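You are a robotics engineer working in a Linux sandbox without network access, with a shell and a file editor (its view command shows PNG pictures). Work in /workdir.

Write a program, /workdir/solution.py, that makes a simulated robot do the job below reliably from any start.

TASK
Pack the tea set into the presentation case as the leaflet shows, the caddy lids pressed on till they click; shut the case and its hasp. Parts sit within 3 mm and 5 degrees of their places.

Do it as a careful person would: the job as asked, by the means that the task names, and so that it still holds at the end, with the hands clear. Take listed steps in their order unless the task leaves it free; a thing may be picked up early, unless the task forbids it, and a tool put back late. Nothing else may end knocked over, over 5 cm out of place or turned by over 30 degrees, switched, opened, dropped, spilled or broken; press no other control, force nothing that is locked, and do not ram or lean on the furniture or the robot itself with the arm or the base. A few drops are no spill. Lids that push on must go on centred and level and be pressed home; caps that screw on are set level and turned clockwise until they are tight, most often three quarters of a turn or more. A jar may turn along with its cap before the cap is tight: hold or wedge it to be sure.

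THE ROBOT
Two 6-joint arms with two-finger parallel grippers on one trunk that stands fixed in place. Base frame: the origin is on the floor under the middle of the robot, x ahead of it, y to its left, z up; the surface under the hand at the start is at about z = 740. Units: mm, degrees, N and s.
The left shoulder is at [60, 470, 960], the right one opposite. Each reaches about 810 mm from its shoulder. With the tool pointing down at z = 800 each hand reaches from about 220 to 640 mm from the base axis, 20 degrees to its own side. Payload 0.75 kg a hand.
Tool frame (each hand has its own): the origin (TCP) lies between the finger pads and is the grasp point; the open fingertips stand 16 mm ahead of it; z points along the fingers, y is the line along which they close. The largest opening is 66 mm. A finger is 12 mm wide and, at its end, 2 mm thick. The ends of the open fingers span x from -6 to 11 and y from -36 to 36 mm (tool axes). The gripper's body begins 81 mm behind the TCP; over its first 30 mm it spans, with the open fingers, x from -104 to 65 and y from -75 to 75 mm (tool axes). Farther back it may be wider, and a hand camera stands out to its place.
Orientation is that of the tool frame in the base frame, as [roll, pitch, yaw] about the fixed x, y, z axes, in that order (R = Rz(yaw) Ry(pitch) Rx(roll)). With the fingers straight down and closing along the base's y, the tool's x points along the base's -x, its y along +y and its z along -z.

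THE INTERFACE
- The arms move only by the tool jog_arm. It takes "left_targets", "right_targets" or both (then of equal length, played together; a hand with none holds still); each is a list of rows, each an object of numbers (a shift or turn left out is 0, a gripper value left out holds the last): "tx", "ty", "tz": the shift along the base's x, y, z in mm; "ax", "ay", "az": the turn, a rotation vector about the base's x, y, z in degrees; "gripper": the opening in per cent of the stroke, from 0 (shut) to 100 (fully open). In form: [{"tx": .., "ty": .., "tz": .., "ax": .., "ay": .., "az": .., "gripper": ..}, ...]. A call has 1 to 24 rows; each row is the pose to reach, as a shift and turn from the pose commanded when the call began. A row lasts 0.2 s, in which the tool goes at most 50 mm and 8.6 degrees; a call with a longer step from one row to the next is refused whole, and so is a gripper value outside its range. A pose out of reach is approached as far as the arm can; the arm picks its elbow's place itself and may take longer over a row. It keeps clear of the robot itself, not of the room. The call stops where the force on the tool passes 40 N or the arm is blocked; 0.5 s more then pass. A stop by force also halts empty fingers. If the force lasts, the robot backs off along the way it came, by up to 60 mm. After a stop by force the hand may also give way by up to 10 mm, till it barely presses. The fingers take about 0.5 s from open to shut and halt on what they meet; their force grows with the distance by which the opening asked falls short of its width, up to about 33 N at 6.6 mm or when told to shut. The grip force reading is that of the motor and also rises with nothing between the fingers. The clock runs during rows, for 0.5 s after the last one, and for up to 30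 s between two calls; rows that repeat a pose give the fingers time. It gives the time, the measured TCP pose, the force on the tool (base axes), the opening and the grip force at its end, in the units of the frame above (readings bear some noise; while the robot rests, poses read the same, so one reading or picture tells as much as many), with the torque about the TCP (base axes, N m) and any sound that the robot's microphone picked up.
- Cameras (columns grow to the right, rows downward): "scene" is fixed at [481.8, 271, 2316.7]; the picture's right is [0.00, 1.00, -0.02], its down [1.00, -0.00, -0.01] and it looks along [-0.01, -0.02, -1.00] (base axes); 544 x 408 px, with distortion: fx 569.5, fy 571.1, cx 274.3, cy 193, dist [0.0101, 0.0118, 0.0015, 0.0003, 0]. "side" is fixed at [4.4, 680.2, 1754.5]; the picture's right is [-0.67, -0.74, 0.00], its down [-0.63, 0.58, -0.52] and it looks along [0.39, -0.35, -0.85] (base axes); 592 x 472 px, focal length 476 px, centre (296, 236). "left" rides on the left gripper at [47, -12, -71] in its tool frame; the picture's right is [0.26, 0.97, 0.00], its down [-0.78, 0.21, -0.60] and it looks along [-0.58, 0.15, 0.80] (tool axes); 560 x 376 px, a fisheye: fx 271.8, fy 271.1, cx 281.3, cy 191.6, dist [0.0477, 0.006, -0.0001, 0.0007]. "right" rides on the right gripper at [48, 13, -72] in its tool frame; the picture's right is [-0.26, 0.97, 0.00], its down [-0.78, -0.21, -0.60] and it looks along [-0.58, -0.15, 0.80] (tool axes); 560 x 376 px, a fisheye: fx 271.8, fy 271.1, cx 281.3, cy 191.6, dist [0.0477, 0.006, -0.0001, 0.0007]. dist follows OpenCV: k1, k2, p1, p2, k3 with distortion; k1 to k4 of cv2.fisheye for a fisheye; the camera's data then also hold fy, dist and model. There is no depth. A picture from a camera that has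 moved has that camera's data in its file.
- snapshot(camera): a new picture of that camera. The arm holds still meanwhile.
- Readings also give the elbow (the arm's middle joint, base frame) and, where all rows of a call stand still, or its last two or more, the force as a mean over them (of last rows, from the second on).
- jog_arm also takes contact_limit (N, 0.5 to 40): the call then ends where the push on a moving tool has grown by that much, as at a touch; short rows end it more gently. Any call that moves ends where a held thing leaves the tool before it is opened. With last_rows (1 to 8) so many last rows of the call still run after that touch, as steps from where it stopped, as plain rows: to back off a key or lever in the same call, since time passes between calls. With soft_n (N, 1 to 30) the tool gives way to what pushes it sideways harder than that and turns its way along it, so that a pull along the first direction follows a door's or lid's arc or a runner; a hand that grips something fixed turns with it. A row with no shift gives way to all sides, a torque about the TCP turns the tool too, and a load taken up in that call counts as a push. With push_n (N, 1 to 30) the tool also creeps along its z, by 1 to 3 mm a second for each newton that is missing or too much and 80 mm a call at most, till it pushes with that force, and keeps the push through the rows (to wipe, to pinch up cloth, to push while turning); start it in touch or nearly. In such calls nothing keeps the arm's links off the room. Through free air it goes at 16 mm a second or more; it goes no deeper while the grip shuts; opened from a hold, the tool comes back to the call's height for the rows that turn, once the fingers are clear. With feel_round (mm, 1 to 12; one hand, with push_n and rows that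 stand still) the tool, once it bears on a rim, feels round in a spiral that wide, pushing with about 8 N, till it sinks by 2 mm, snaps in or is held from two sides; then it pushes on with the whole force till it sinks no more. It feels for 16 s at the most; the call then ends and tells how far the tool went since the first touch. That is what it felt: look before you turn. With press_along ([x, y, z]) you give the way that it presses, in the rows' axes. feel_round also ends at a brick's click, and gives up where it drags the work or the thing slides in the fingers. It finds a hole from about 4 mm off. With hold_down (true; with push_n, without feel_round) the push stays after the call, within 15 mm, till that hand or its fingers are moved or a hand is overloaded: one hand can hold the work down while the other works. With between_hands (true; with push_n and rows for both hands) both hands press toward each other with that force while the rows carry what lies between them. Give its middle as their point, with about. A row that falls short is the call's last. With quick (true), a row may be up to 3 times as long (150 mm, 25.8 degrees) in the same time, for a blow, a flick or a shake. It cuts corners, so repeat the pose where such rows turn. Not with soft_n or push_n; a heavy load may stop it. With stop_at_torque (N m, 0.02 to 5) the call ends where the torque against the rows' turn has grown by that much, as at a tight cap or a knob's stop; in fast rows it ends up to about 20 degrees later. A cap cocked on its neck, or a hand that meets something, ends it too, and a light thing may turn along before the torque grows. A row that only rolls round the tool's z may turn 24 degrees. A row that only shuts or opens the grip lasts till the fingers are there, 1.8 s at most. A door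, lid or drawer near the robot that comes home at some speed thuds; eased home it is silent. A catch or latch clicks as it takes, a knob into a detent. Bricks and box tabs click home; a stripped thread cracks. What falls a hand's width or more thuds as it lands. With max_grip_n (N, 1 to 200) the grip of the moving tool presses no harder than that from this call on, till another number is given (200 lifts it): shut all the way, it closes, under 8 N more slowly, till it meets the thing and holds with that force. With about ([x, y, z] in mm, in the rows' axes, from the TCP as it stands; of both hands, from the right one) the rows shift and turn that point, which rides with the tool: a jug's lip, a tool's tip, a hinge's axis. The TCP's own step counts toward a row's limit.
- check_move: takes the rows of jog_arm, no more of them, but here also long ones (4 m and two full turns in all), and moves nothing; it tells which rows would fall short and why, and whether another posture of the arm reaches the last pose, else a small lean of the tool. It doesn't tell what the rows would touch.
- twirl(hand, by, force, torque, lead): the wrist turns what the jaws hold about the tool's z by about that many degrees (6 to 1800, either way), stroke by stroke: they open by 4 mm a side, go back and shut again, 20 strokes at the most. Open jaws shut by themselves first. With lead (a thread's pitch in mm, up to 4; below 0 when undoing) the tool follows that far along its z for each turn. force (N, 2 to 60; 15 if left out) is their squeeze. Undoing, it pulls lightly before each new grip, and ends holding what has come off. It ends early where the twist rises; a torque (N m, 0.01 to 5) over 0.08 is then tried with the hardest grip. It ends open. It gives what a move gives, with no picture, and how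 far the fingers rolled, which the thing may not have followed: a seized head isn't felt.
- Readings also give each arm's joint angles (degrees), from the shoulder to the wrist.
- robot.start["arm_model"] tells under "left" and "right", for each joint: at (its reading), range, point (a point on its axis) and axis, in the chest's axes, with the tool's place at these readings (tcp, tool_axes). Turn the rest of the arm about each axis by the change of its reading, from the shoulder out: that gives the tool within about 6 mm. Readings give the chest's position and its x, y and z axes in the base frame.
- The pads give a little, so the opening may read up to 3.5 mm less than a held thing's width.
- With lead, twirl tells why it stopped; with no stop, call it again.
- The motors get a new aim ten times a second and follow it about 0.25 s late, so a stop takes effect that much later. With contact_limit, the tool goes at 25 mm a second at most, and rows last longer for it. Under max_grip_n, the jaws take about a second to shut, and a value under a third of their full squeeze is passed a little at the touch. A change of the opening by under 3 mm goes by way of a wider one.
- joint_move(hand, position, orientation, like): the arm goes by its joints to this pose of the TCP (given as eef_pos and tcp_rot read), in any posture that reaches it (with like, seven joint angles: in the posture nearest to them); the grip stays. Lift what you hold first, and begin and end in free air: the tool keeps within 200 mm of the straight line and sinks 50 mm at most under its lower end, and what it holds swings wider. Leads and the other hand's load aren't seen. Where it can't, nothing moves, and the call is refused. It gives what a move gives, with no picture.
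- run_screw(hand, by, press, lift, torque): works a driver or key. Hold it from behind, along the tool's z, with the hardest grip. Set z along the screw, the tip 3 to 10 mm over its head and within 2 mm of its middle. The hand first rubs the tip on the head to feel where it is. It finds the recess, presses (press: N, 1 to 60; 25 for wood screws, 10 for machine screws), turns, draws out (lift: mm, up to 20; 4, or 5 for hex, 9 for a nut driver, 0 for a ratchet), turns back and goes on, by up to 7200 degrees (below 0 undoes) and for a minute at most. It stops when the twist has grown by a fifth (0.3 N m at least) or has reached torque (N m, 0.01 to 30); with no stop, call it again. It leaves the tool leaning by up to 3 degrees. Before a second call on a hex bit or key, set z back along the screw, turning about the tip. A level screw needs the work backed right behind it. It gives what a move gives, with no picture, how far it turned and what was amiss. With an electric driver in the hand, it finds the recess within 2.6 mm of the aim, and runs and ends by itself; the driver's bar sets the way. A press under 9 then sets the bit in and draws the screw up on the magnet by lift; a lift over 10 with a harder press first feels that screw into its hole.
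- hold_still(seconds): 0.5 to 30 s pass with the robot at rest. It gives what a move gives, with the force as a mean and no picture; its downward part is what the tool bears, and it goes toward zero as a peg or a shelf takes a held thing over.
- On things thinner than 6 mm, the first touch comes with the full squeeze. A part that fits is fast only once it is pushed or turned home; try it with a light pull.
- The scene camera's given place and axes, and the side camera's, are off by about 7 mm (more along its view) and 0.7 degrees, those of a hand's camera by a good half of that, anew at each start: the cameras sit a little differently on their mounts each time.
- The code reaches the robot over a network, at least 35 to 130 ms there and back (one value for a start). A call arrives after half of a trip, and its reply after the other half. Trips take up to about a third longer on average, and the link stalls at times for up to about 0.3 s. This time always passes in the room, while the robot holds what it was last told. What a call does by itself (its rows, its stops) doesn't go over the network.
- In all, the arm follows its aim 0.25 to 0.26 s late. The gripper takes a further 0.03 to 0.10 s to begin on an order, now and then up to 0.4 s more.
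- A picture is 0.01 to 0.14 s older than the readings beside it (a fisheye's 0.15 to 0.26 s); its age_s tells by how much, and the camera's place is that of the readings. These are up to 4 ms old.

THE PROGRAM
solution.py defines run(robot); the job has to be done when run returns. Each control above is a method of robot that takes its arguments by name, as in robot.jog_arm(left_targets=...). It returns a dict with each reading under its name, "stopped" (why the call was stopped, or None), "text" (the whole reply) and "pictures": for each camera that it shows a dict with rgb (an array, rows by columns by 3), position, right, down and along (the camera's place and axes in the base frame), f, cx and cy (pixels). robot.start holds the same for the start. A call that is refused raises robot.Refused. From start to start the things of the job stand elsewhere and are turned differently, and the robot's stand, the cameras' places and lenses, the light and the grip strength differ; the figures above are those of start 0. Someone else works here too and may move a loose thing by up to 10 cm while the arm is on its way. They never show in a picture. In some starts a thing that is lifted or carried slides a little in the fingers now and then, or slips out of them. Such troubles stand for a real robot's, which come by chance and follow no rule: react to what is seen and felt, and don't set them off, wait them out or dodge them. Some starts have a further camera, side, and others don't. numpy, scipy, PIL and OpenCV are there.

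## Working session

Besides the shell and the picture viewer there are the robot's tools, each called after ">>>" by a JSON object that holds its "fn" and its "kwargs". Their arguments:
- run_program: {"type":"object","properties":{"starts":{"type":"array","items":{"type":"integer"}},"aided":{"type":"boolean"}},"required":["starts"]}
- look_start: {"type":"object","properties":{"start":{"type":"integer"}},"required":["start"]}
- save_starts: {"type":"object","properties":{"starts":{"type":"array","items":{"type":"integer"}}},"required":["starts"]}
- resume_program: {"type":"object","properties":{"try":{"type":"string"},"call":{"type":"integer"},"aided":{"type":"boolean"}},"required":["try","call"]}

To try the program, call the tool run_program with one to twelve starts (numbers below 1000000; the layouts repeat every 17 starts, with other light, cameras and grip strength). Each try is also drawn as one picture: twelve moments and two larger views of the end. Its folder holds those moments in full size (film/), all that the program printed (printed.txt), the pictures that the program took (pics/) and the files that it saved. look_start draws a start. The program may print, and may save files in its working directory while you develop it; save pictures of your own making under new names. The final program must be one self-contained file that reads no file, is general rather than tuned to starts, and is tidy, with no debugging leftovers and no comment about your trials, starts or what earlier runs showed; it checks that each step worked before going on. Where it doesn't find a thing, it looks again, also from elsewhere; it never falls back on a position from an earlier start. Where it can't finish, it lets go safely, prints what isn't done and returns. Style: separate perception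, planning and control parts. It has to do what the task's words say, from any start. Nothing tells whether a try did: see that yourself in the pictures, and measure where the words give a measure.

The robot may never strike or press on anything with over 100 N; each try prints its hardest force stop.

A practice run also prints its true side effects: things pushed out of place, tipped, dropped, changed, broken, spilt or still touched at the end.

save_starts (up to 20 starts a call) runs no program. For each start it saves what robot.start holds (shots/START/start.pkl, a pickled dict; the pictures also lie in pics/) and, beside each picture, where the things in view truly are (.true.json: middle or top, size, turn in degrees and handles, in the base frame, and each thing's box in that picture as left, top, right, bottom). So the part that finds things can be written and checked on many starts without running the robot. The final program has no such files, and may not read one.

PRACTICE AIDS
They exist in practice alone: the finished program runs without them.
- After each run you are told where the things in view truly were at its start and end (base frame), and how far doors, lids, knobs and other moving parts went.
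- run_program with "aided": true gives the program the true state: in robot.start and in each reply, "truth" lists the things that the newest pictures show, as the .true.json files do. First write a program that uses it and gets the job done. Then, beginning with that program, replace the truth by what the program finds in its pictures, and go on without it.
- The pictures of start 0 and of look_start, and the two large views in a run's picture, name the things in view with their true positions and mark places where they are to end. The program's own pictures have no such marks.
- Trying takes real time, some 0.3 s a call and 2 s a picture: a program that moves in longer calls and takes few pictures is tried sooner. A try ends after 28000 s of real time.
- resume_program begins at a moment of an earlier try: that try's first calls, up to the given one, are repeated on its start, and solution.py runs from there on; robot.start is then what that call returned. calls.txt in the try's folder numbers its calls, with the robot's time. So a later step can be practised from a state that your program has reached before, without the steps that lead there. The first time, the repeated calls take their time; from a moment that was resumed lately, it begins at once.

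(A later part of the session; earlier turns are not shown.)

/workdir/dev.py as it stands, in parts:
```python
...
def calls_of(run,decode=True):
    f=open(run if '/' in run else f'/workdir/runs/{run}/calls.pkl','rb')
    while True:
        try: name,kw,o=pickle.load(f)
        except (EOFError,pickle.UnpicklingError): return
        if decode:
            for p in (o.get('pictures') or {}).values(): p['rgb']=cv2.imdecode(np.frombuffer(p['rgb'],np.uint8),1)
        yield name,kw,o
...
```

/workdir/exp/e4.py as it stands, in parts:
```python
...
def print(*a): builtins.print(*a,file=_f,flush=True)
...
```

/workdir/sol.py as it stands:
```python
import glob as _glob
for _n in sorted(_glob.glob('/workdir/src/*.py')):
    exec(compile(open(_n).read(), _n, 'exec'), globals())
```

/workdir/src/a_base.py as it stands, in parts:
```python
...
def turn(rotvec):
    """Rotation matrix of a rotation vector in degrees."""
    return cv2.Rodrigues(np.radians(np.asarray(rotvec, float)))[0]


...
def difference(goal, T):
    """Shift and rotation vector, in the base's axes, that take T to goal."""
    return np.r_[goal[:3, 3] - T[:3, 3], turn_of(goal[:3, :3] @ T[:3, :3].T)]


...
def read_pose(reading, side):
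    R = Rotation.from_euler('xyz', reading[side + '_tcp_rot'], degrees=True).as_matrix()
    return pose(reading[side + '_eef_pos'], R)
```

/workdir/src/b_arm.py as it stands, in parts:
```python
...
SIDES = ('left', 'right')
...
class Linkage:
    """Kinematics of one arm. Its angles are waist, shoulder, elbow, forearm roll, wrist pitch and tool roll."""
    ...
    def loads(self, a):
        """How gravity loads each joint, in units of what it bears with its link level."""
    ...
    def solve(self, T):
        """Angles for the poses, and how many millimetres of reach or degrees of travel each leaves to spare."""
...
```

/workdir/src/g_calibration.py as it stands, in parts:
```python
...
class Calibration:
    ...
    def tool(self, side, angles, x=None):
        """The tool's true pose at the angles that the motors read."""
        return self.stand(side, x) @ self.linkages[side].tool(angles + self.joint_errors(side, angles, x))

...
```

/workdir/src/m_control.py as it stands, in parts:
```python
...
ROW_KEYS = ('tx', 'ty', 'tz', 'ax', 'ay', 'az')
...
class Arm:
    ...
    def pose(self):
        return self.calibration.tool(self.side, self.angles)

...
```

>>> {"fn": "run_program", "kwargs": {"starts": [3,9,31,4,14,20], "aided": true}}

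```text
start 3: the program ran to its end; ended at 430 s after 233 calls; force stops 0; side effects: none; picture: runs/023_start3/film.png
truly, at the start (base frame, mm): presentation case middle [521.0, 20.0, 762.0], turned -90.0 degrees; teapot middle [356.0, 286.0, 773.0], turned -147.0 degrees; infuser middle [598.0, 255.0, 764.0], turned 56.0 degrees; teapot lid middle [506.0, 322.0, 760.0], turned -47.0 degrees; pitcher middle [406.0, 383.0, 773.0], turned 7.0 degrees; tea sieve middle [598.0, 532.0, 749.0], turned 171.0 degrees; red caddy middle [586.0, 393.0, 777.0], turned 163.0 degrees; green caddy middle [318.0, 392.0, 769.0], turned 156.0 degrees; bamboo saucer middle [512.0, -291.0, 755.0], turned -178.0 degrees; flowered cup middle [348.0, -109.0, 757.0], turned 157.0 degrees; bamboo saucer middle [379.0, -334.0, 755.0], turned 75.0 degrees; flowered cup middle [765.0, -260.0, 757.0], turned 16.0 degrees; bamboo saucer middle [527.0, -199.0, 755.0], turned -45.0 degrees; flowered cup middle [312.0, -240.0, 759.0], turned -35.0 degrees; bamboo saucer middle [638.0, -409.0, 755.0], turned 30.0 degrees; flowered cup middle [535.0, -456.0, 759.0], turned 0.0 degrees
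truly, at the end (base frame, mm): presentation case middle [427.0, -89.0, 762.0], turned -99.0 degrees; teapot middle [356.0, 286.0, 773.0], turned -147.0 degrees; infuser middle [598.0, 255.0, 764.0], turned 56.0 degrees; teapot lid middle [506.0, 322.0, 760.0], turned -47.0 degrees; pitcher middle [406.0, 383.0, 773.0], turned 7.0 degrees; tea sieve middle [598.0, 532.0, 749.0], turned 171.0 degrees; red caddy middle [472.0, -169.0, 781.0], turned 81.0 degrees; green caddy middle [462.0, -220.0, 781.0], turned 151.0 degrees; bamboo saucer middle [484.0, -383.0, 755.0], turned -178.0 degrees; flowered cup middle [359.0, -304.0, 765.0], turned 148.0 degrees; bamboo saucer middle [351.0, -427.0, 755.0], turned 75.0 degrees; flowered cup middle [765.0, -260.0, 757.0], turned 16.0 degrees; bamboo saucer middle [497.0, -294.0, 755.0], turned -44.0 degrees; flowered cup middle [-206.0, -675.0, 20.0], turned -29.0 degrees; bamboo saucer middle [610.0, -501.0, 755.0], turned 31.0 degrees; flowered cup middle [518.0, -541.0, 759.0], turned 8.0 degrees
packing the red lid: the red lid is not seen where it was set down
FAILED the right arm was held up on its way
calls 233 cpu 64 case [478.9  10.4] -90.86638706386381 missing ['red lid']

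start 9: the program ran to its end; ended at 1347 s after 722 calls; force stops 0; side effects: none; picture: runs/023_start9/film.png
truly, at the start (base frame, mm): presentation case middle [471.0, -30.0, 762.0], turned -90.0 degrees; teapot middle [570.0, 477.0, 765.0], turned -144.0 degrees; infuser middle [443.0, 200.0, 764.0], turned -156.0 degrees; teapot lid middle [275.0, 170.0, 756.0], turned -84.0 degrees; pitcher middle [359.0, 422.0, 773.0], turned 174.0 degrees; tea sieve middle [445.0, 327.0, 757.0], turned 31.0 degrees; red caddy middle [550.0, 279.0, 777.0], turned -43.0 degrees; green caddy middle [595.0, 372.0, 777.0], turned -44.0 degrees; bamboo saucer middle [299.0, 91.0, 747.0], turned -158.0 degrees; flowered cup middle [391.0, -499.0, 760.0], turned -42.0 degrees; bamboo saucer middle [334.0, -276.0, 755.0], turned 95.0 degrees; flowered cup middle [305.0, -141.0, 757.0], turned 135.0 degrees; bamboo saucer middle [283.0, -349.0, 753.0], turned 85.0 degrees; flowered cup middle [540.0, -321.0, 765.0], turned -151.0 degrees; bamboo saucer middle [383.0, -378.0, 755.0], turned 16.0 degrees; flowered cup middle [491.0, -526.0, 757.0], turned -1.0 degrees
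truly, at the end (base frame, mm): presentation case middle [474.0, -24.0, 762.0], turned -89.0 degrees; teapot middle [570.0, 477.0, 765.0], turned -144.0 degrees; infuser middle [443.0, 200.0, 764.0], turned -156.0 degrees; teapot lid middle [275.0, 170.0, 756.0], turned -84.0 degrees; pitcher middle [359.0, 422.0, 773.0], turned 174.0 degrees; tea sieve middle [445.0, 327.0, 757.0], turned 31.0 degrees; red caddy middle [529.0, -97.0, 781.0], turned -82.0 degrees; green caddy middle [528.0, -156.0, 798.0], turned -54.0 degrees; bamboo saucer middle [299.0, 91.0, 747.0], turned -158.0 degrees; flowered cup middle [391.0, -499.0, 760.0], turned -42.0 degrees; bamboo saucer middle [334.0, -276.0, 755.0], turned 95.0 degrees; flowered cup middle [305.0, -141.0, 757.0], turned 135.0 degrees; bamboo saucer middle [283.0, -349.0, 753.0], turned 85.0 degrees; flowered cup middle [540.0, -321.0, 765.0], turned -151.0 degrees; bamboo saucer middle [383.0, -378.0, 755.0], turned 16.0 degrees; flowered cup middle [491.0, -526.0, 757.0], turned -1.0 degrees
packing the green caddy: the green caddy is not seen where it was set down
FAILED packing the green caddy
calls 722 cpu 271 case [472.  -21.4] -88.89049332385898 missing ['green caddy']

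start 31: the program ran to its end; ended at 346 s after 197 calls; force stops 0; side effects: none; picture: runs/023_start31/film.png
truly, at the start (base frame, mm): presentation case middle [486.0, -34.0, 762.0], turned -88.0 degrees; teapot middle [296.0, 421.0, 773.0], turned 49.0 degrees; infuser middle [318.0, 242.0, 764.0], turned -132.0 degrees; teapot lid middle [288.0, 86.0, 752.0], turned -108.0 degrees; pitcher middle [437.0, 485.0, 765.0], turned 157.0 degrees; tea sieve middle [466.0, 205.0, 757.0], turned 142.0 degrees; red caddy middle [549.0, 483.0, 769.0], turned -168.0 degrees; green caddy middle [497.0, 354.0, 777.0], turned 160.0 degrees; bamboo saucer middle [327.0, -331.0, 755.0], turned 77.0 degrees; flowered cup middle [343.0, -515.0, 759.0], turned 157.0 degrees; bamboo saucer middle [298.0, -55.0, 747.0], turned 22.0 degrees; flowered cup middle [651.0, -343.0, 759.0], turned 151.0 degrees; bamboo saucer middle [523.0, -337.0, 755.0], turned 1.0 degrees; flowered cup middle [683.0, -260.0, 757.0], turned 97.0 degrees; bamboo saucer middle [474.0, -493.0, 753.0], turned 175.0 degrees; flowered cup middle [417.0, -346.0, 765.0], turned 160.0 degrees
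truly, at the end (base frame, mm): presentation case middle [432.0, -130.0, 762.0], turned -97.0 degrees; teapot middle [296.0, 421.0, 773.0], turned 49.0 degrees; infuser middle [318.0, 242.0, 764.0], turned -132.0 degrees; teapot lid middle [288.0, 86.0, 752.0], turned -108.0 degrees; pitcher middle [437.0, 485.0, 765.0], turned 157.0 degrees; tea sieve middle [466.0, 205.0, 757.0], turned 143.0 degrees; red caddy middle [479.0, -210.0, 781.0], turned 121.0 degrees; green caddy middle [470.0, -262.0, 781.0], turned 103.0 degrees; bamboo saucer middle [310.0, -388.0, 755.0], turned 70.0 degrees; flowered cup middle [326.0, -557.0, 759.0], turned 155.0 degrees; bamboo saucer middle [298.0, -55.0, 747.0], turned 22.0 degrees; flowered cup middle [651.0, -343.0, 759.0], turned 151.0 degrees; bamboo saucer middle [504.0, -418.0, 755.0], turned -6.0 degrees; flowered cup middle [683.0, -260.0, 757.0], turned 97.0 degrees; bamboo saucer middle [436.0, -568.0, 753.0], turned 169.0 degrees; flowered cup middle [398.0, -414.0, 765.0], turned 153.0 degrees
packing the red lid: the red lid is not seen where it was set down
FAILED the right arm was held up on its way
calls 197 cpu 44 case [494.8 -32.9] -86.93368744296893 missing ['red lid']

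start 4: the program ran to its end; ended at 763 s after 484 calls; force stops 0; side effects: none; picture: runs/023_start4/film.png
truly, at the start (base frame, mm): presentation case middle [544.0, 14.0, 762.0], turned -87.0 degrees; teapot middle [355.0, 380.0, 773.0], turned 176.0 degrees; infuser middle [329.0, 175.0, 756.0], turned -148.0 degrees; teapot lid middle [659.0, 247.0, 760.0], turned 9.0 degrees; pitcher middle [468.0, 525.0, 765.0], turned -10.0 degrees; tea sieve middle [359.0, 91.0, 749.0], turned -154.0 degrees; red caddy middle [450.0, 220.0, 777.0], turned -176.0 degrees; green caddy middle [448.0, 361.0, 777.0], turned -180.0 degrees; bamboo saucer middle [342.0, -76.0, 747.0], turned 111.0 degrees; flowered cup middle [311.0, -163.0, 759.0], turned -117.0 degrees; bamboo saucer middle [479.0, -321.0, 755.0], turned -110.0 degrees; flowered cup middle [699.0, -421.0, 759.0], turned 57.0 degrees; bamboo saucer middle [452.0, -207.0, 755.0], turned 177.0 degrees; flowered cup middle [607.0, -259.0, 765.0], turned 98.0 degrees; bamboo saucer middle [544.0, -474.0, 747.0], turned -44.0 degrees; flowered cup middle [348.0, -295.0, 765.0], turned -81.0 degrees
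truly, at the end (base frame, mm): presentation case middle [486.0, 16.0, 762.0], turned -90.0 degrees; teapot middle [355.0, 380.0, 773.0], turned 176.0 degrees; infuser middle [329.0, 175.0, 756.0], turned -148.0 degrees; teapot lid middle [598.0, 269.0, 760.0], turned 14.0 degrees; pitcher middle [468.0, 525.0, 765.0], turned -10.0 degrees; tea sieve middle [330.0, 92.0, 749.0], turned -163.0 degrees; red caddy middle [450.0, 220.0, 777.0], turned -176.0 degrees; green caddy middle [448.0, 361.0, 777.0], turned -180.0 degrees; bamboo saucer middle [465.0, -94.0, 779.0], turned 93.0 degrees; flowered cup middle [465.0, 125.0, 793.0], turned 120.0 degrees; bamboo saucer middle [466.0, 53.0, 779.0], turned -78.0 degrees; flowered cup middle [699.0, -421.0, 759.0], turned 57.0 degrees; bamboo saucer middle [465.0, 126.0, 779.0], turned -141.0 degrees; flowered cup middle [464.0, -96.0, 793.0], turned 125.0 degrees; bamboo saucer middle [465.0, -21.0, 779.0], turned 7.0 degrees; flowered cup middle [348.0, -295.0, 765.0], turned -81.0 degrees
packing the saucer 1: the saucer cannot be set down as it is held
packing the saucer 2: the saucer has slipped out of the fingers
packing the scoop: the scoop does not go into its place
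packing the scoop: the scoop does not go into its place
packing the scoop: the scoop does not go into its place
calls 484 cpu 92 case [492.3  15.1] -90.76949311608597 missing []

start 14: the program ran to its end; ended at 823 s after 416 calls; force stops 1, the hardest at 40 N; side effects: none; picture: runs/023_start14/film.png
truly, at the start (base frame, mm): presentation case middle [486.0, -34.0, 762.0], turned -88.0 degrees; teapot middle [296.0, 421.0, 773.0], turned 49.0 degrees; infuser middle [318.0, 242.0, 764.0], turned -132.0 degrees; teapot lid middle [288.0, 86.0, 752.0], turned -108.0 degrees; pitcher middle [437.0, 485.0, 765.0], turned 157.0 degrees; tea sieve middle [466.0, 205.0, 757.0], turned 142.0 degrees; red caddy middle [549.0, 483.0, 769.0], turned -168.0 degrees; green caddy middle [497.0, 354.0, 777.0], turned 160.0 degrees; bamboo saucer middle [327.0, -331.0, 755.0], turned 77.0 degrees; flowered cup middle [343.0, -515.0, 759.0], turned 157.0 degrees; bamboo saucer middle [298.0, -55.0, 747.0], turned 22.0 degrees; flowered cup middle [651.0, -343.0, 759.0], turned 151.0 degrees; bamboo saucer middle [523.0, -337.0, 755.0], turned 1.0 degrees; flowered cup middle [683.0, -260.0, 757.0], turned 97.0 degrees; bamboo saucer middle [474.0, -493.0, 753.0], turned 175.0 degrees; flowered cup middle [417.0, -346.0, 765.0], turned 160.0 degrees
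truly, at the end (base frame, mm): presentation case middle [478.0, -44.0, 762.0], turned -86.0 degrees; teapot middle [296.0, 421.0, 773.0], turned 49.0 degrees; infuser middle [318.0, 242.0, 764.0], turned -132.0 degrees; teapot lid middle [288.0, 86.0, 752.0], turned -108.0 degrees; pitcher middle [437.0, 485.0, 765.0], turned 157.0 degrees; tea sieve middle [466.0, 205.0, 757.0], turned 142.0 degrees; red caddy middle [549.0, 483.0, 769.0], turned -168.0 degrees; green caddy middle [497.0, 354.0, 777.0], turned 160.0 degrees; bamboo saucer middle [459.0, -83.0, 779.0], turned 90.0 degrees; flowered cup middle [343.0, -515.0, 759.0], turned 157.0 degrees; bamboo saucer middle [450.0, 65.0, 779.0], turned 47.0 degrees; flowered cup middle [651.0, -343.0, 759.0], turned 151.0 degrees; bamboo saucer middle [455.0, -9.0, 779.0], turned 36.0 degrees; flowered cup middle [683.0, -260.0, 757.0], turned 97.0 degrees; bamboo saucer middle [466.0, -156.0, 779.0], turned -113.0 degrees; flowered cup middle [451.0, 67.0, 793.0], turned -116.0 degrees
packing the saucer 1: the saucer is not where it was
packing the saucer 1: the saucer is not where it was
packing the saucer 4: the saucer is not where it was
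packing the cup 1: the cup cannot be reached as it was seen
packing the cup 1: the cup cannot be reached as it was seen
packing the cup 4: the cup is not where it was
FAILED too many troubles
calls 416 cpu 158 case [485.7 -41.9] -85.33882601470769 missing []

start 20: the program ran to its end; ended at 356 s after 193 calls; force stops 0; side effects: none; picture: runs/023_start20/film.png
truly, at the start (base frame, mm): presentation case middle [521.0, 20.0, 762.0], turned -90.0 degrees; teapot middle [356.0, 286.0, 773.0], turned -147.0 degrees; infuser middle [598.0, 255.0, 764.0], turned 56.0 degrees; teapot lid middle [506.0, 322.0, 760.0], turned -47.0 degrees; pitcher middle [406.0, 383.0, 773.0], turned 7.0 degrees; tea sieve middle [598.0, 532.0, 749.0], turned 171.0 degrees; red caddy middle [586.0, 393.0, 777.0], turned 163.0 degrees; green caddy middle [318.0, 392.0, 769.0], turned 156.0 degrees; bamboo saucer middle [512.0, -291.0, 755.0], turned -178.0 degrees; flowered cup middle [348.0, -109.0, 757.0], turned 157.0 degrees; bamboo saucer middle [379.0, -334.0, 755.0], turned 75.0 degrees; flowered cup middle [765.0, -260.0, 757.0], turned 16.0 degrees; bamboo saucer middle [527.0, -199.0, 755.0], turned -45.0 degrees; flowered cup middle [312.0, -240.0, 759.0], turned -35.0 degrees; bamboo saucer middle [638.0, -409.0, 755.0], turned 30.0 degrees; flowered cup middle [535.0, -456.0, 759.0], turned 0.0 degrees
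truly, at the end (base frame, mm): presentation case middle [465.0, 26.0, 762.0], turned -90.0 degrees; teapot middle [523.0, 115.0, 774.0], turned -91.0 degrees; infuser middle [523.0, 114.0, 785.0], turned 161.0 degrees; teapot lid middle [523.0, 114.0, 808.0], turned -174.0 degrees; pitcher middle [521.0, 14.0, 777.0], turned 31.0 degrees; tea sieve middle [521.0, 14.0, 801.0], turned 127.0 degrees; red caddy middle [586.0, 393.0, 777.0], turned 163.0 degrees; green caddy middle [318.0, 392.0, 769.0], turned 156.0 degrees; bamboo saucer middle [512.0, -291.0, 755.0], turned -178.0 degrees; flowered cup middle [381.0, -207.0, 765.0], turned 149.0 degrees; bamboo saucer middle [379.0, -334.0, 755.0], turned 75.0 degrees; flowered cup middle [765.0, -260.0, 757.0], turned 16.0 degrees; bamboo saucer middle [527.0, -199.0, 755.0], turned -45.0 degrees; flowered cup middle [312.0, -240.0, 759.0], turned -35.0 degrees; bamboo saucer middle [638.0, -409.0, 755.0], turned 30.0 degrees; flowered cup middle [535.0, -456.0, 759.0], turned 0.0 degrees
calls 193 cpu 67 case [473.2  26. ] -90.27599761935934 missing []
```

```bash
cd /workdir; grep -v "^==" runs/023_start3/log.txt | cut -c1-700 | tail -62
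```

```text
left_joint angles: [8.8, -13.2, 0.0, 123.8, -0.9, 70.5, -3.6]
left_elbow: [48.4, 474.8, 1268.2]
right_eef_pos: [529.9, -65.2, 812.2]
right_tcp_rot: [180.0, 28.1, -121.2]
right_force: [-4.3, -3.7, 13.1]
right_mean force: [-8.04, -6.05, 11.57]
right_moment: [-0.15, 0.28, 0.09]
right_finger_gap: 41.8
right_finger_force: 18.8
right_joint angles: [37.6, 47.5, 0.0, 68.3, 15.7, 38.8, -31.3]
right_elbow: [267.5, -310.2, 1119.1]
right joints allow a turn about the tool's z of: [200.0, -140.0]
chest position: [-0.2, -0.2, 959.9]
chest axes: [[1.0, 0.0, 0.0003], [0.0, 1.0, 0.0001], [-0.0003, -0.0001, 1.0]]
heard: snap
   pressed 20.0 [  6.7   7.3 -19.7] time_s: 409.6
left_eef_pos: [323.6, 432.1, 960.2]
left_tcp_rot: [179.2, -1.1, 167.3]
left_force: [0.2, -0.8, 0.3]
left_mean force: [0.85, -0.27, -0.24]
left_moment: [0.02, 0.0, -0.02]
left_finger_gap: 65.7
left_finger_force: 0.0
left_joint angles: [8.8, -13.2, 0.0, 123.8, -0.9, 70.5, -3.6]
left_elbow: [48.4, 474.8, 1268.2]
right_eef_pos: [533.1, -61.4, 794.8]
right_tcp_rot: [-179.7, 29.6, -121.1]
right_force: [-5.2, -4.6, 19.8]
right_mean force: [-5.0, -3.62, 15.94]
right_moment: [-0.22, 0.27, 0.03]
right_finger_gap: 40.4
right_finger_force: 19.0
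right_joint angles: [37.7, 49.6, 0.0, 68.3, 17.3, 35.4, -33.0]
right_elbow: [268.0, -305.8, 1109.3]
right joints allow a turn about the tool's z of: [210.0, -140.0]
chest position: [-0.3, -0.2, 959.9]
chest axes: [[1.0, 0.0, 0.0005], [0.0, 1.0, 0.0001], [-0.0005, -0.0001, 1.0]]
   pressed 28.0 [ 12.1  11.1 -19.7] time_s: 412.6
left_eef_pos: [323.6, 432.1, 960.3]
left_tcp_rot: [179.2, -1.1, 167.3]
left_force: [0.3, -1.3, -0.9]
left_mean force: [0.81, -0.08, -0.24]
left_moment: [-0.02, -0.06, 0.01]
left_finger_gap: 65.7
left_finger_force: 0.1
left_joint angles: [8.8, -13.2, 0.0, 123.8, -0.9, 70.5, -3.6]
left_elbow: [48.4, 474.8, 1268.2]
right_eef_pos: [538.5, -57.5, 794.6]
right_tcp_rot: [-178.9, 31.6, -121.0]
right_force: [-13.4, -10.2, 33.5]
right_mean force: [-9.26, -7.15, 27.69]
right_moment: [-0.18, 0.35, 0.1]
right_finger_gap: 40.4
right_finger_force: 18.0
right_joint angles: [37.6, 50.0, 0.0, 68.4, 18.5, 32.8, -34.1]
right_elbow: [272.8, -305.6, 1107.2]
right joints allow a turn about the tool's z of: [210.0, -140.0]
chest position: [-0.8, -0.1, 960.0]
chest axes: [[1.0, 0.0, 0.0007], [0.0, 1.0, 0.0001], [-0.0007, -0.0001, 1.0]]
   left #229 red lid merit 0.37 d [-2.9  6.4 11.2 -1.6  0.7  0. ] tilt 1.8 {'c': '11/53', 'r': '0/15'} ['case']
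!! trouble: the red lid is not seen where it was set down
   call 232 jog_arm {'heard': 'thud'}
```

```bash
cd /workdir && cat > lg <<'EOF'
#!/bin/bash
# lg RUN [from [to]]
grep -v "^left_\|^right_\|^chest\|^right joints\|^left joints" /workdir/runs/$1/log.txt | cut -c1-210 | sed -n "${2:-1},${3:-\$}p"
EOF
chmod +x lg; ./lg 023_start3 | tail -75; ./lg 023_start31 | tail -24
```

```text
   held #110 red caddy merit 0.73 d [ 0.3 -0.   0.4 -0.3  0.2  0. ] tilt 0.3 {'c': '117/127', 'r': '8/9'} 
   held #112 red caddy merit 0.64 d [ 0.1 -0.  -0.1  0.   0.1 -0. ] tilt 0.1 {'c': '95/104', 'r': '7/8'} 
   above [-0.2 -0.5  0.3]
   lowered [-1.  -0.4 20.4] aim 22.0
   lowered [-0.1  0.6  2.1] aim 1.9
   left #122 red caddy merit 0.65 d [ 1.9  0.  -1.4 -0.9 -0.6 -0. ] tilt 1.1 {'c': '122/130', 'r': '12/13'} 
   judged [ 1.6  0.5 -1.4] tilt 1.1 turned 0.0
== checkpoint 122 packing the green caddy t 250.9 cpu 56
 leg green caddy left risk 0.64 lean 0 tilt 0 [336.   6. 740.]
   hover #125 green caddy merit 0.75 d [-0.1 -0.6 -0.2  0.  -0.  -0. ] tilt 0.0 {'l': '48/49'} 
   reached [-1.4 -0.4 -1. ]
   grip [-1.9  0.  -1.8] gap 40.7 width 41.93636363636364
   put risk 0.05
   held #131 green caddy merit 0.81 d [-0.1  0.3  0.3  0.6  0.4  0. ] tilt 0.6 {'c': '95/101'} 
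   above [-1.6  0.2 -2.2]
   left #135 green caddy merit 0.71 d [-0.9 -1.3 -0.6 -0.  -0.  -2.1] tilt 0.0 {'c': '159/166', 'r': '26/27'} 
== checkpoint 135 packing the green caddy t 273.9 cpu 57
 leg green caddy right risk 0.28 lean 0 tilt 0 final
   hover #138 green caddy merit 0.74 d [ 0.2 -0.  -0.2 -0.   0.  -0.5] tilt 0.0 {'c': '222/228', 'l': '20/21', 'r': '9/12'} 
   reached [-1.  -1.3 -2.4]
   grip [1.3 1.8 1.9] gap 40.6 width 41.93636363636364
   put risk 0.10
   held #147 green caddy merit 0.81 d [ 0.2 -0.2 -0.1 -0.7 -0.1 -0. ] tilt 0.7 {'c': '179/209', 'l': '10/12', 'r': '22/23'} 
   held #149 green caddy merit 0.83 d [-0.1  0.  -0.   0.   0.2 -0. ] tilt 0.2 {'c': '168/201', 'l': '5/7', 'r': '20/22'} 
   above [ 1.4 -0.9 -1.4]
   lowered [ 3.1  0.8 27.7] aim 22.0
   lowered [ 3.3  1.1 27.3] aim 18.5
   put risk 0.09
   held #159 green caddy merit 0.81 d [ 0.4 -1.   0.2 -1.4 -0.6  0. ] tilt 1.6 {'c': '167/198', 'r': '21/22'} 
   above [ 0.7  0.4 -0.1]
   lowered [-1.3 -0.6 19.1] aim 22.0
   lowered [ 0.3 -0.4  1.8] aim 0.0
   left #170 green caddy merit 0.63 d [-1.2 -1.  -1.  -0.6  3.4 -0. ] tilt 3.5 {'c': '194/224', 'l': '12/14', 'r': '18/19'} 
   judged [ 0.5 -0.7 -1.1] tilt 3.5 turned 0.0
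== checkpoint 170 packing the red lid t 323.7 cpu 60
 leg red lid left risk 0.74 lean 0 tilt 0 [336.   6. 740.]
   hover #173 red lid merit 0.79 d [ 0.3 -0.   0.3 -0.  -0.  -0. ] tilt 0.0 {'l': '15/16'} 
   reached [ 0.7 -0.7  0.2]
   grip [0.4 0.4 0.1] gap 41.6 width 42.62900763358778
   put risk 0.06
   held #179 red lid merit 0.82 d [-1.2  0.3  1.1  0.7  1.4 -0. ] tilt 2.1 {'c': '47/50'} 
   above [-0.6 -2.2  0.6]
   lowered [-0.2 -1.9  0.6] aim 0.0
   left #184 red lid merit 0.79 d [-0.5 -2.3 -0.3  0.  -0.  -4.6] tilt 0.0 {'c': '94/98'} 
== checkpoint 184 packing the red lid t 350.2 cpu 62
 leg red lid right risk 0.37 lean 20 tilt 0 final
   hover #187 red lid merit 0.84 d [-0.5  0.2  0.1  0.  -0.   0. ] tilt 0.0 {'c': '169/177', 'r': '8/9'} 
   reached [-1.9  0.5 -0.3]
   grip [ 1.1 -0.7 -0.1] gap 41.8 width 42.62900763358778
   put risk 0.10
   held #195 red lid merit 0.81 d [ 0.   0.   0.6 -0.2  0.3 -0. ] tilt 0.1 {'c': '65/69'} 
   held #197 red lid merit 0.83 d [-0.2 -0.1  0.1 -0.2  0.   0. ] tilt 0.5 {'c': '43/48'} 
   above [-0.5 -1.  -1.7]
   lowered [ 1.3  0.8 13.4] aim 6.5
   lowered [ 1.8  2.1 12.7] aim 3.0
   put risk 0.10
   held #207 red lid merit 0.83 d [-0.3 -0.5  0.3 -2.4  1.9 -0.2] tilt 2.6 {'c': '46/49'} 
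   above [0.4 0.4 0.3]
   lowered [ 1.7  2.2 13. ] aim 6.5
   lowered [ 2.3  3.4 12.5] aim 3.0
   put risk 0.11
   held #214 red lid merit 0.79 d [-0.3 -0.6  0.2 -3.7  1.9  0.1] tilt 3.6 {'c': '58/60'} 
   above [-0.7 -0.9 -2. ]
   lowered [ 0.2  2.4 11.8] aim 6.5
   lowered [-1.4  1.5  3.5] aim 3.0
   lowered [-0.1  1.3  3.1] aim 1.5
   call 224 jog_arm {'heard': 'snap'}
   pressed 12.0 [ 3.4  3.6 -2.2] time_s: 406.7
heard: snap
   pressed 20.0 [  6.7   7.3 -19.7] time_s: 409.6
   pressed 28.0 [ 12.1  11.1 -19.7] time_s: 412.6
   left #229 red lid merit 0.37 d [-2.9  6.4 11.2 -1.6  0.7  0. ] tilt 1.8 {'c': '11/53', 'r': '0/15'} ['case']
!! trouble: the red lid is not seen where it was set down
   call 232 jog_arm {'heard': 'thud'}
== checkpoint 233 end t 430.3 cpu 64
   above [-0.3  0.1 -1.1]
   lowered [0.4 1.6 9.8] aim 6.5
   lowered [1.2 2.  9.7] aim 3.2
   put risk 0.09
   held #165 red lid merit 0.75 d [ -0.6  -1.3   0.5 -10.    5.4  -0.3] tilt 11.1 {'c': '40/42'} 
   put risk 0.11
   held #167 red lid merit 0.78 d [-0.2 -0.1  0.2 -0.2  0.5 -0.1] tilt 0.7 {'c': '43/45'} 
   above [ 0.5 -0.4 -0.1]
   lowered [ 2.2  1.9 12.5] aim 6.5
   lowered [ 2.1  3.1 11. ] aim 3.0
   put risk 0.11
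   held #177 red lid merit 0.81 d [-0.5 -1.2  0.5 -8.4  3.6  0.1] tilt 9.0 {'c': '39/41'} 
   put risk 0.22
   held #179 red lid merit 0.81 d [-0.2 -0.1  0.1 -0.2  0.5 -0.1] tilt 0.5 {'c': '52/55'} 
   above [-0.5 -0.6 -1.6]
   lowered [0.  1.3 5.5] aim 6.5
   call 187 jog_arm {'heard': 'snap'}
   lowered [0.3 1.3 1.5] aim 2.4
   pressed 12.0 [ 2.2  1.6 -0.5] time_s: 323.7
   pressed 20.0 [  3.9   4.3 -17.6] time_s: 326.8
   pressed 28.0 [  8.4   7.1 -18.1] time_s: 329.8
   left #193 red lid merit 0.41 d [-4.3 -2.3  5.2 -1.5 -0.1  0. ] tilt 1.5 {'c': '11/71', 'r': '0/6'} ['case']
!! trouble: the red lid is not seen where it was set down
== checkpoint 197 end t 346.3 cpu 44
```

View /workdir/runs/023_start3/film.png

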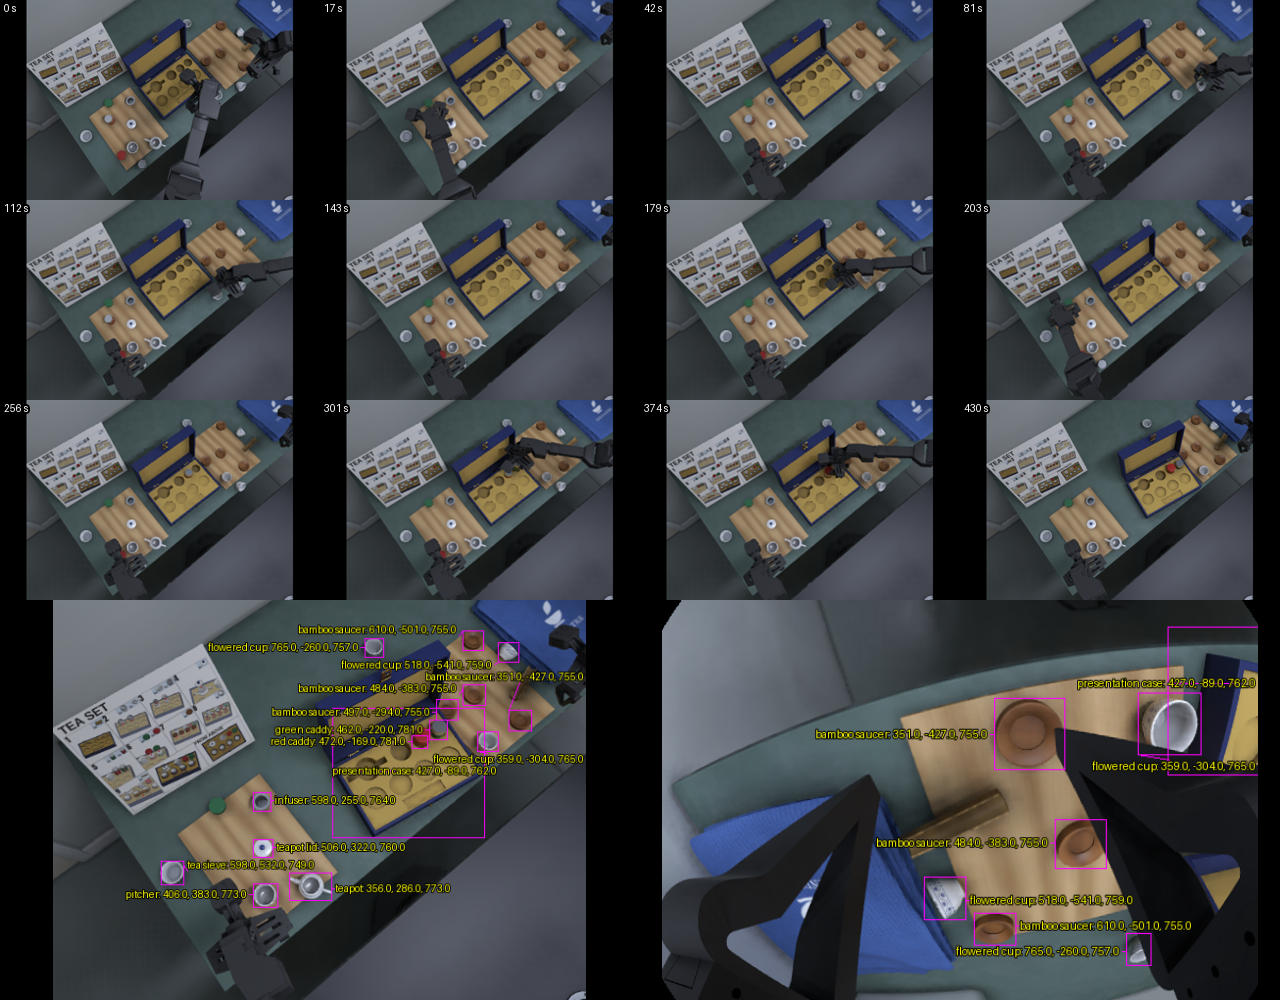

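```bash
cd /workdir && cat exp/t2.py | head -30; ./py exp/t2.py 023_start3 222 233 case "red caddy" 2>&1 | cut -c1-260
```

```text
from mk import *
C=[c for c in calls_of(sys.argv[1],False) if c[0]!='note']
for i in range(int(sys.argv[2]),int(sys.argv[3])+1):
    name,kw,o=C[i]
    if name!='jog_arm':
        print(i,name,[(t['name'],t['centre'],t['tilt']) for t in o.get('truth') or [] if t['name'] in sys.argv[4:]]); continue
    side='left' if 'left_targets' in kw else 'right'; rows=kw[side+'_targets']
    print(i,side,len(rows),{k:v for k,v in kw.items() if 'targets' not in k},np.round([rows[-1][k] for k in ROW_KEYS],1),'->',o[side+'_eef_pos'],o[side+'_finger_gap'],o[side+'_finger_force'],o[side+'_force'],o['time_s'],o['stopped'] or '',o.get('heard',''))
    if o['stopped']: print(np.round([[r[k] for k in ROW_KEYS] for r in rows],0)); print([(t['name'],t['centre'],t['tilt']) for t in o.get('truth') or [] if t['name'] in sys.argv[4:]])
222 right 5 {} [-2.6 -3.8 -9.  -0.5  0.7 -0.1] -> [525.3, -68.7, 814.9] 41.8 18.9 [0.0, 0.6, 3.0] 402.6  
223 right 3 {} [ 3.5  2.4  3.7  0.5 -0.5 -0.3] -> [526.5, -68.9, 814.5] 41.8 19.5 [-3.9, -3.3, 3.3] 403.7  
224 right 12 {'push_n': 12.0, 'press_along': [0.0, 0.0, -1.0], 'soft_n': 2.0} [0. 0. 0. 0. 0. 0.] -> [529.9, -65.2, 812.2] 41.8 18.8 [-4.3, -3.7, 13.1] 406.7  snap
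225 right 12 {'push_n': 20.0, 'press_along': [0.0, 0.0, -1.0], 'soft_n': 2.0} [0. 0. 0. 0. 0. 0.] -> [533.1, -61.4, 794.8] 40.4 19.0 [-5.2, -4.6, 19.8] 409.6  
226 right 12 {'push_n': 28.0, 'press_along': [0.0, 0.0, -1.0], 'soft_n': 2.0} [0. 0. 0. 0. 0. 0.] -> [538.5, -57.5, 794.6] 40.4 18.0 [-13.4, -10.2, 33.5] 412.6  
227 right 1 {} [0. 0. 0. 0. 0. 0.] -> [539.7, -56.8, 794.2] 41.5 0.1 [-10.4, -8.6, 32.2] 418.2  
228 right 7 {} [-19.8 -30.   55.5   0.4  -0.6  -0. ] -> [507.2, -96.7, 797.5] 50.0 0.9 [10.5, 9.2, -1.3] 420.1  
229 snapshot [('red caddy', [509.0, -84.0, 781.0], 0)]
230 right 1 {} [0. 0. 0. 0. 0. 0.] -> [508.0, -96.9, 797.9] 57.6 0.1 [2.8, 1.5, -0.3] 423.4  
231 right 6 {} [-24.8 -31.7  -2.3  -3.2   1.9   1.1] -> [482.1, -129.7, 796.9] 58.0 0.9 [7.9, 6.9, -2.5] 425.2  
232 right 16 {} [-175.  -344.4   99.3  -15.    28.3  -57. ] -> [312.3, -473.3, 904.3] 65.6 0.0 [6.1, 1.3, -1.4] 429.0  thud
233 right 4 {} [ 4.5  2.3  7.9 -0.1 -1.1  0.3] -> [311.4, -472.6, 907.9] 65.6 0.1 [0.3, 0.5, -6.1] 430.3  
```

```bash
cd /workdir && cat exp/mk.py | head -40; cat > exp/kf.py <<'EOF'
from mk import *
from scipy.optimize import least_squares
np.set_printoptions(precision=3,suppress=True,linewidth=200)
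def jac(L,q):
    T=L.tool(q); J=[]
    for k in range(6):
        d=np.zeros(6); d[k]=1e-3; x=difference(L.tool(q+d),T)/1e-3
        J.append(np.r_[x[:3]*180/np.pi/1000,x[3:]])
    return np.array(J)   # rows: joints; torque = J @ wrench
for run in sys.argv[1:]:
    C=[c for c in calls_of(run,False) if c[0]!='note']; start=C[0][2]
    for side in SIDES:
        L=Linkage(start,side); S=[]; shift=np.zeros(3); R=np.eye(3)
        for name,kw,o in C[1:]:
            if name!='jog_arm' or side+'_targets' not in kw: continue
            if o['stopped'] or 'push_n' in kw: break
            r=kw[side+'_targets'][-1]; d=np.array([r[k] for k in ROW_KEYS]); shift=shift+d[:3]; R=turn(d[3:])@R
            q=L.solve(read_pose(o,side))[0]; W=np.r_[o.get(side+'_mean force',o[side+'_force']),o[side+'_moment']]
            if o[side+'_finger_force']<3: S.append((shift,R,q,jac(L,q)@W))
        if len(S)<20: continue
        T0=read_pose(start,side)
        Q=np.array([s[2] for s in S]); tau=np.array([s[3] for s in S]); loads=L.loads(Q)
        def res(x):
            T=np.array([pose(T0[:3,3]+x[:3]+s[0],s[1]@turn(x[3:6])@T0[:3,:3]) for s in S])
            return (L.solve(T)[0]-Q-x[6:12]*loads-x[12:18]*tau)
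        f=least_squares(lambda x:np.r_[res(x).ravel(),1e-3*x],np.zeros(18),loss='soft_l1',f_scale=.1)
        r=res(f.x); print(run,side,len(S),'off',f.x[:6],'\n  sag',f.x[6:12],'\n  deg/Nm',f.x[12:],'\n  rms',1.48*np.median(np.abs(r),0),'tau sd',tau.std(0))
EOF
./py exp/kf.py 023_start20 023_start4 023_start9
```

```text
from dev import *
from sol import *
RUNS={int(os.path.basename(r).split('start')[1]):os.path.basename(r) for r in glob.glob('/workdir/runs/01[123]_start*')}
def truth_of(run):
    d={}
    for n,k,o in calls_of(run,False):
        for t in o.get('truth') or []: d[(t['name'],tuple(t['centre']))]=t
    return list(d.values())
def load(i):
    D=pickle.load(open(f'/workdir/exp/sv{i}.pkl','rb'))
    for v in D['views']+[D['top']]:
        v.image=cv2.GaussianBlur(v.raw.astype(np.float32),(0,0),0.6)*np.float32(v.gains); v.labels=materials(v.image)
        h,w=v.hidden.shape; v.cluttered=grown(cv2.resize(np.uint8(~D['world'].in_work_area(v.on_level(np.mgrid[1.5:w:4,1.5:h:4].T,TABLE_Z))),(w,h)),3)
    return D
class Fake:
    def __init__(s,start): s.start=start
    def snapshot(s,**k): return s.o
if __name__=='__main__':
  for i in range(17):
    it=(c for c in calls_of(RUNS[i]) if c[0]!='note'); robot=Fake(next(it)[2]); rig=Rig(robot); views=[]
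    rig.world.survey_from_above(rig.eyes.overhead(robot.start['pictures']['scene']))
    for n,k,o in it:
        robot.o=o
        if n=='jog_arm': rig.arms['right_targets' in k].take(o)
        elif k['camera']=='scene': top=rig.eyes.find_landmarks()
        else: views.append(rig.eyes.look(rig.arms[k['camera']=='right']))
    a=[v.astray for v in views if v.astray]
    for v in views: rig.eyes.relocate(v)
    if a: print('astray',a)
    top.place(rig.calibration.mount('scene'))
    print(i,len(views),' '.join('%d/%d'%tuple(np.sum(list(v.support.values()),0)) if v.support else '-' for v in views))
    for v in views+[top]:
        v.gains=(v.image/np.maximum(cv2.GaussianBlur(v.raw.astype(np.float32),(0,0),0.6),1e-6))[200,280]; del v.image, v.labels
    pickle.dump(dict(world=rig.world,views=views,top=top,truth=truth_of(RUNS[i])),open(f'exp/sv{i}.pkl','wb'))
def rig_of(i):
    D=load(i); rig=Rig(Fake(next(calls_of(RUNS[i]))[2])); W=D['world']; rig.world=W; rig.calibration=W.calibration; rig.eyes.world=W; rig.eyes.calibration=W.calibration
    for a in rig.arms: a.calibration=W.calibration; a.angles=a.linkage.solve(rig.parking_pose(a))[0]
    S={s.name:s for s in TEA_SET}; W.parts=[Part(S[n],T,1.0) for n,T in pickle.load(open(f'/workdir/exp/parts{i}.pkl','rb'))]
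    return rig,D
def survey_of(run,upto):
023_start20 left 51 off [ 0.593 -1.155 10.564 -1.11  -0.845  0.055] 
  sag [-0.    -0.37  -0.566 -0.818 -0.008  0.   ] 
  deg/Nm [-0.131 -0.046 -0.15   0.08  -0.039 -0.696] 
  rms [0.176 0.488 0.371 0.162 0.3   0.194] tau sd [0.284 1.238 2.484 0.105 1.852 0.046]
023_start20 right 22 off [ 1.622  0.153  6.174  0.388 -0.88  -0.077] 
  sag [ 0.    -0.614 -0.62   7.053 -0.532  0.   ] 
  deg/Nm [-0.305 -0.315 -0.115 -0.378  0.003 -4.678] 
  rms [0.121 0.536 0.366 0.129 0.239 0.202] tau sd [0.131 1.283 2.243 0.082 1.563 0.028]
023_start4 left 41 off [ 0.901 -0.482  6.79  -0.788 -0.592 -0.121] 
  sag [ 0.    -0.237 -0.567  0.946 -1.047 -0.   ] 
  deg/Nm [ 0.011 -0.16  -0.171 -0.531  0.074 -1.367] 
  rms [0.238 0.527 0.264 0.176 0.337 0.223] tau sd [0.225 1.176 2.039 0.089 1.606 0.037]
023_start4 right 74 off [-0.056  1.264  5.915  0.696 -0.645  0.114] 
  sag [ 0.    -0.496 -0.531 -0.811 -0.342  0.   ] 
  deg/Nm [-0.075 -0.268 -0.178 -0.133  0.019 -2.049] 
  rms [0.175 0.714 0.272 0.157 0.288 0.225] tau sd [0.17  1.159 2.111 0.068 1.487 0.041]
023_start9 left 166 off [ 1.073 -1.518  9.94  -1.079 -0.649 -0.032] 
  sag [-0.    -0.369 -0.54  -0.663  0.139  0.   ] 
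  deg/Nm [-0.035  0.008 -0.114 -0.164 -0.009  0.096] 
  rms [0.144 0.461 0.39  0.149 0.324 0.273] tau sd [0.371 1.134 2.596 0.105 1.975 0.034]
023_start9 right 186 off [ 0.392 -0.247  5.529  0.72  -0.71  -0.026] 
  sag [-0.    -0.313 -0.535  0.044  0.149 -0.   ] 
  deg/Nm [-0.382 -0.033 -0.121  0.082  0.015 -1.625] 
  rms [0.172 0.441 0.442 0.093 0.313 0.183] tau sd [0.137 1.508 2.834 0.082 2.23  0.03 ]
```

```bash
cd /workdir && ./lg 023_start9 | grep -v "stock\|== check" | head -64; ./lg 023_start9 | grep "stock" | head -8
```

```text
   case seen [(74520, 100.0)]
   case seen [(95896, 100.0)]
 leg red caddy left risk 0.63 lean 0 tilt 0 [296.   2. 740.]
   hover #43 red caddy merit 0.73 d [-0.5 -0.2 -0.5 -0.  -0.   0.2] tilt 0.0 {'c': '35/37', 'l': '36/37'} 
   reached [0.2 1.2 1.5]
   grip [-0.   1.1  1.2] gap 40.5 width 41.93636363636364
   put risk 0.05
   held #49 red caddy merit 0.84 d [-0.   0.4  0.6  0.4  0.1  0. ] tilt 0.4 {'c': '90/94'} 
   above [-0.6  1.1  0.3]
   lowered [-0.7  0.6 -0.9] aim 0.0
   left #54 red caddy merit 0.67 d [-0.6  1.5 -0.2 -0.  -0.   4.8] tilt 0.0 {'c': '171/179', 'l': '6/7', 'r': '22/23'} 
 leg red caddy right risk 0.27 lean 10 tilt 0 final
   hover #57 red caddy merit 0.74 d [-0.  -0.2 -0.3 -0.   0.  -4.3] tilt 0.0 {'c': '135/139', 'l': '24/26'} 
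   reached [-0.5 -0.6  0.4]
   grip [0.2 0.4 0.3] gap 40.4 width 41.93636363636364
   put risk 0.07
   held #66 red caddy merit 0.74 d [-0.   0.1 -0.2 -0.1  0.3 -0.1] tilt 0.7 {'c': '71/84', 'l': '7/8'} 
   held #68 red caddy merit 0.75 d [ 0. -0. -0. -0. -0.  0.] tilt 0.3 {'c': '72/84', 'l': '8/9'} 
   above [-0.5  1.8  0.3]
   lowered [ 0.7  2.1 27.7] aim 22.0
   lowered [ 1.6  2.9 27.5] aim 18.5
   put risk 0.07
   held #78 red caddy merit 0.74 d [-0.1 -0.   0.1 -0.   0.1 -0. ] tilt 0.2 {'c': '72/87', 'l': '7/8'} 
   above [-0.4  0.4 -0.2]
   lowered [ 0.8  1.4 27.2] aim 22.0
   lowered [ 2.1  2.5 27.2] aim 18.5
   put risk 0.07
   held #87 red caddy merit 0.74 d [-0.   0.1  0.1  0.2  0.1 -0. ] tilt 0.2 {'c': '72/86', 'l': '8/9'} 
   above [-1.7  0.8  0.2]
   lowered [-1.6  0.5 20.9] aim 22.0
   lowered [-1.9 -0.2 -0.1] aim 0.3
   left #98 red caddy merit 0.75 d [-0.2  1.7 -1.6 -0.1 -0.8  0. ] tilt 0.8 {'c': '111/126', 'l': '8/9', 'r': '4/7'} 
   judged [-0.5  0.6 -1.6] tilt 0.8 turned 0.0
 leg green caddy left risk 0.58 lean 0 tilt 0 [296.   2. 740.]
   hover #101 green caddy merit 0.72 d [-0.7 -0.7 -0.2 -0.  -0.  -0. ] tilt 0.0 {'l': '31/32'} 
   reached [ 0.5  0.  -1. ]
   grip [ 0.3 -0.1 -1.5] gap 40.7 width 41.93636363636364
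   put risk 0.05
   held #109 green caddy merit 0.84 d [-0.1  0.8  0.2  0.6 -0.   0. ] tilt 0.7 {'c': '120/125'} 
   above [ 0.   0.2 -0.8]
   lowered [ 0.3 -0.5 -0.3] aim 0.0
   left #114 green caddy merit 0.68 d [ 0.3  0.4 -0.4 -0.  -0.   4.5] tilt 0.0 {'c': '207/216', 'l': '18/24', 'r': '16/18'} 
 leg green caddy right risk 0.22 lean 0 tilt 0 final
   hover #117 green caddy merit 0.72 d [-0.3 -0.3 -0.4  0.  -0.   0.8] tilt 0.0 {'c': '114/118', 'l': '41/43'} 
   reached [-1.2  0.2 -0.3]
   grip [-1.1  0.  -0.5] gap 40.5 width 41.93636363636364
   put risk 0.06
   held #127 green caddy merit 0.83 d [ 0.3 -1.5  0.  -0.5  0.2 -0. ] tilt 0.7 {'c': '139/172', 'l': '6/7'} 
   held #129 green caddy merit 0.81 d [ 0.2 -0.1 -0.1 -0.2 -0.3 -0. ] tilt 0.5 {'c': '162/177', 'l': '5/6'} 
   above [0.4 0.7 0. ]
   lowered [ 0.6  1.2 27.6] aim 22.0
   lowered [ 1.5  2.1 27.4] aim 18.5
   put risk 0.06
   held #139 green caddy merit 0.80 d [-0.1  0.2  0.   0.4  0.2  0. ] tilt 0.5 {'c': '153/176', 'l': '7/8'} 
   above [0.1 0.5 0.8]
   lowered [ 1.4  1.  27.2] aim 22.0
   lowered [ 2.3  1.7 27. ] aim 18.5
   put risk 0.06
   held #146 green caddy merit 0.80 d [-0.2  0.2  0.2  0.5  0.3  0. ] tilt 0.8 {'c': '160/179', 'l': '8/9'} 
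   above [ 0.4 -0.1  0.9]
   lowered [ 1.4  0.6 27.1] aim 22.0
   lowered [ 2.7 -1.4 24.6] aim 18.5
   lowered [ 6.2 -3.2 15. ] aim 0.6
   lowered [ 7.9 -1.7 12.5] aim -2.9
  stock [('cup', np.float64(0.69), array([ 387., -499.,  761.]), 62)] unsure 1 spots 7 missing ['cup']
  stock [('cup', np.float64(0.64), array([ 386., -499.,  762.]), 63)] unsure 0 spots 7 missing []
  stock [] unsure 0 spots 12 missing ['green caddy']
  stock [] unsure 0 spots 10 missing ['green caddy']
  stock [] unsure 0 spots 5 missing ['green caddy']
  stock [] unsure 0 spots 2 missing ['green caddy']
  stock [] unsure 0 spots 9 missing ['green caddy']
  stock [] unsure 0 spots 7 missing ['green caddy']
```

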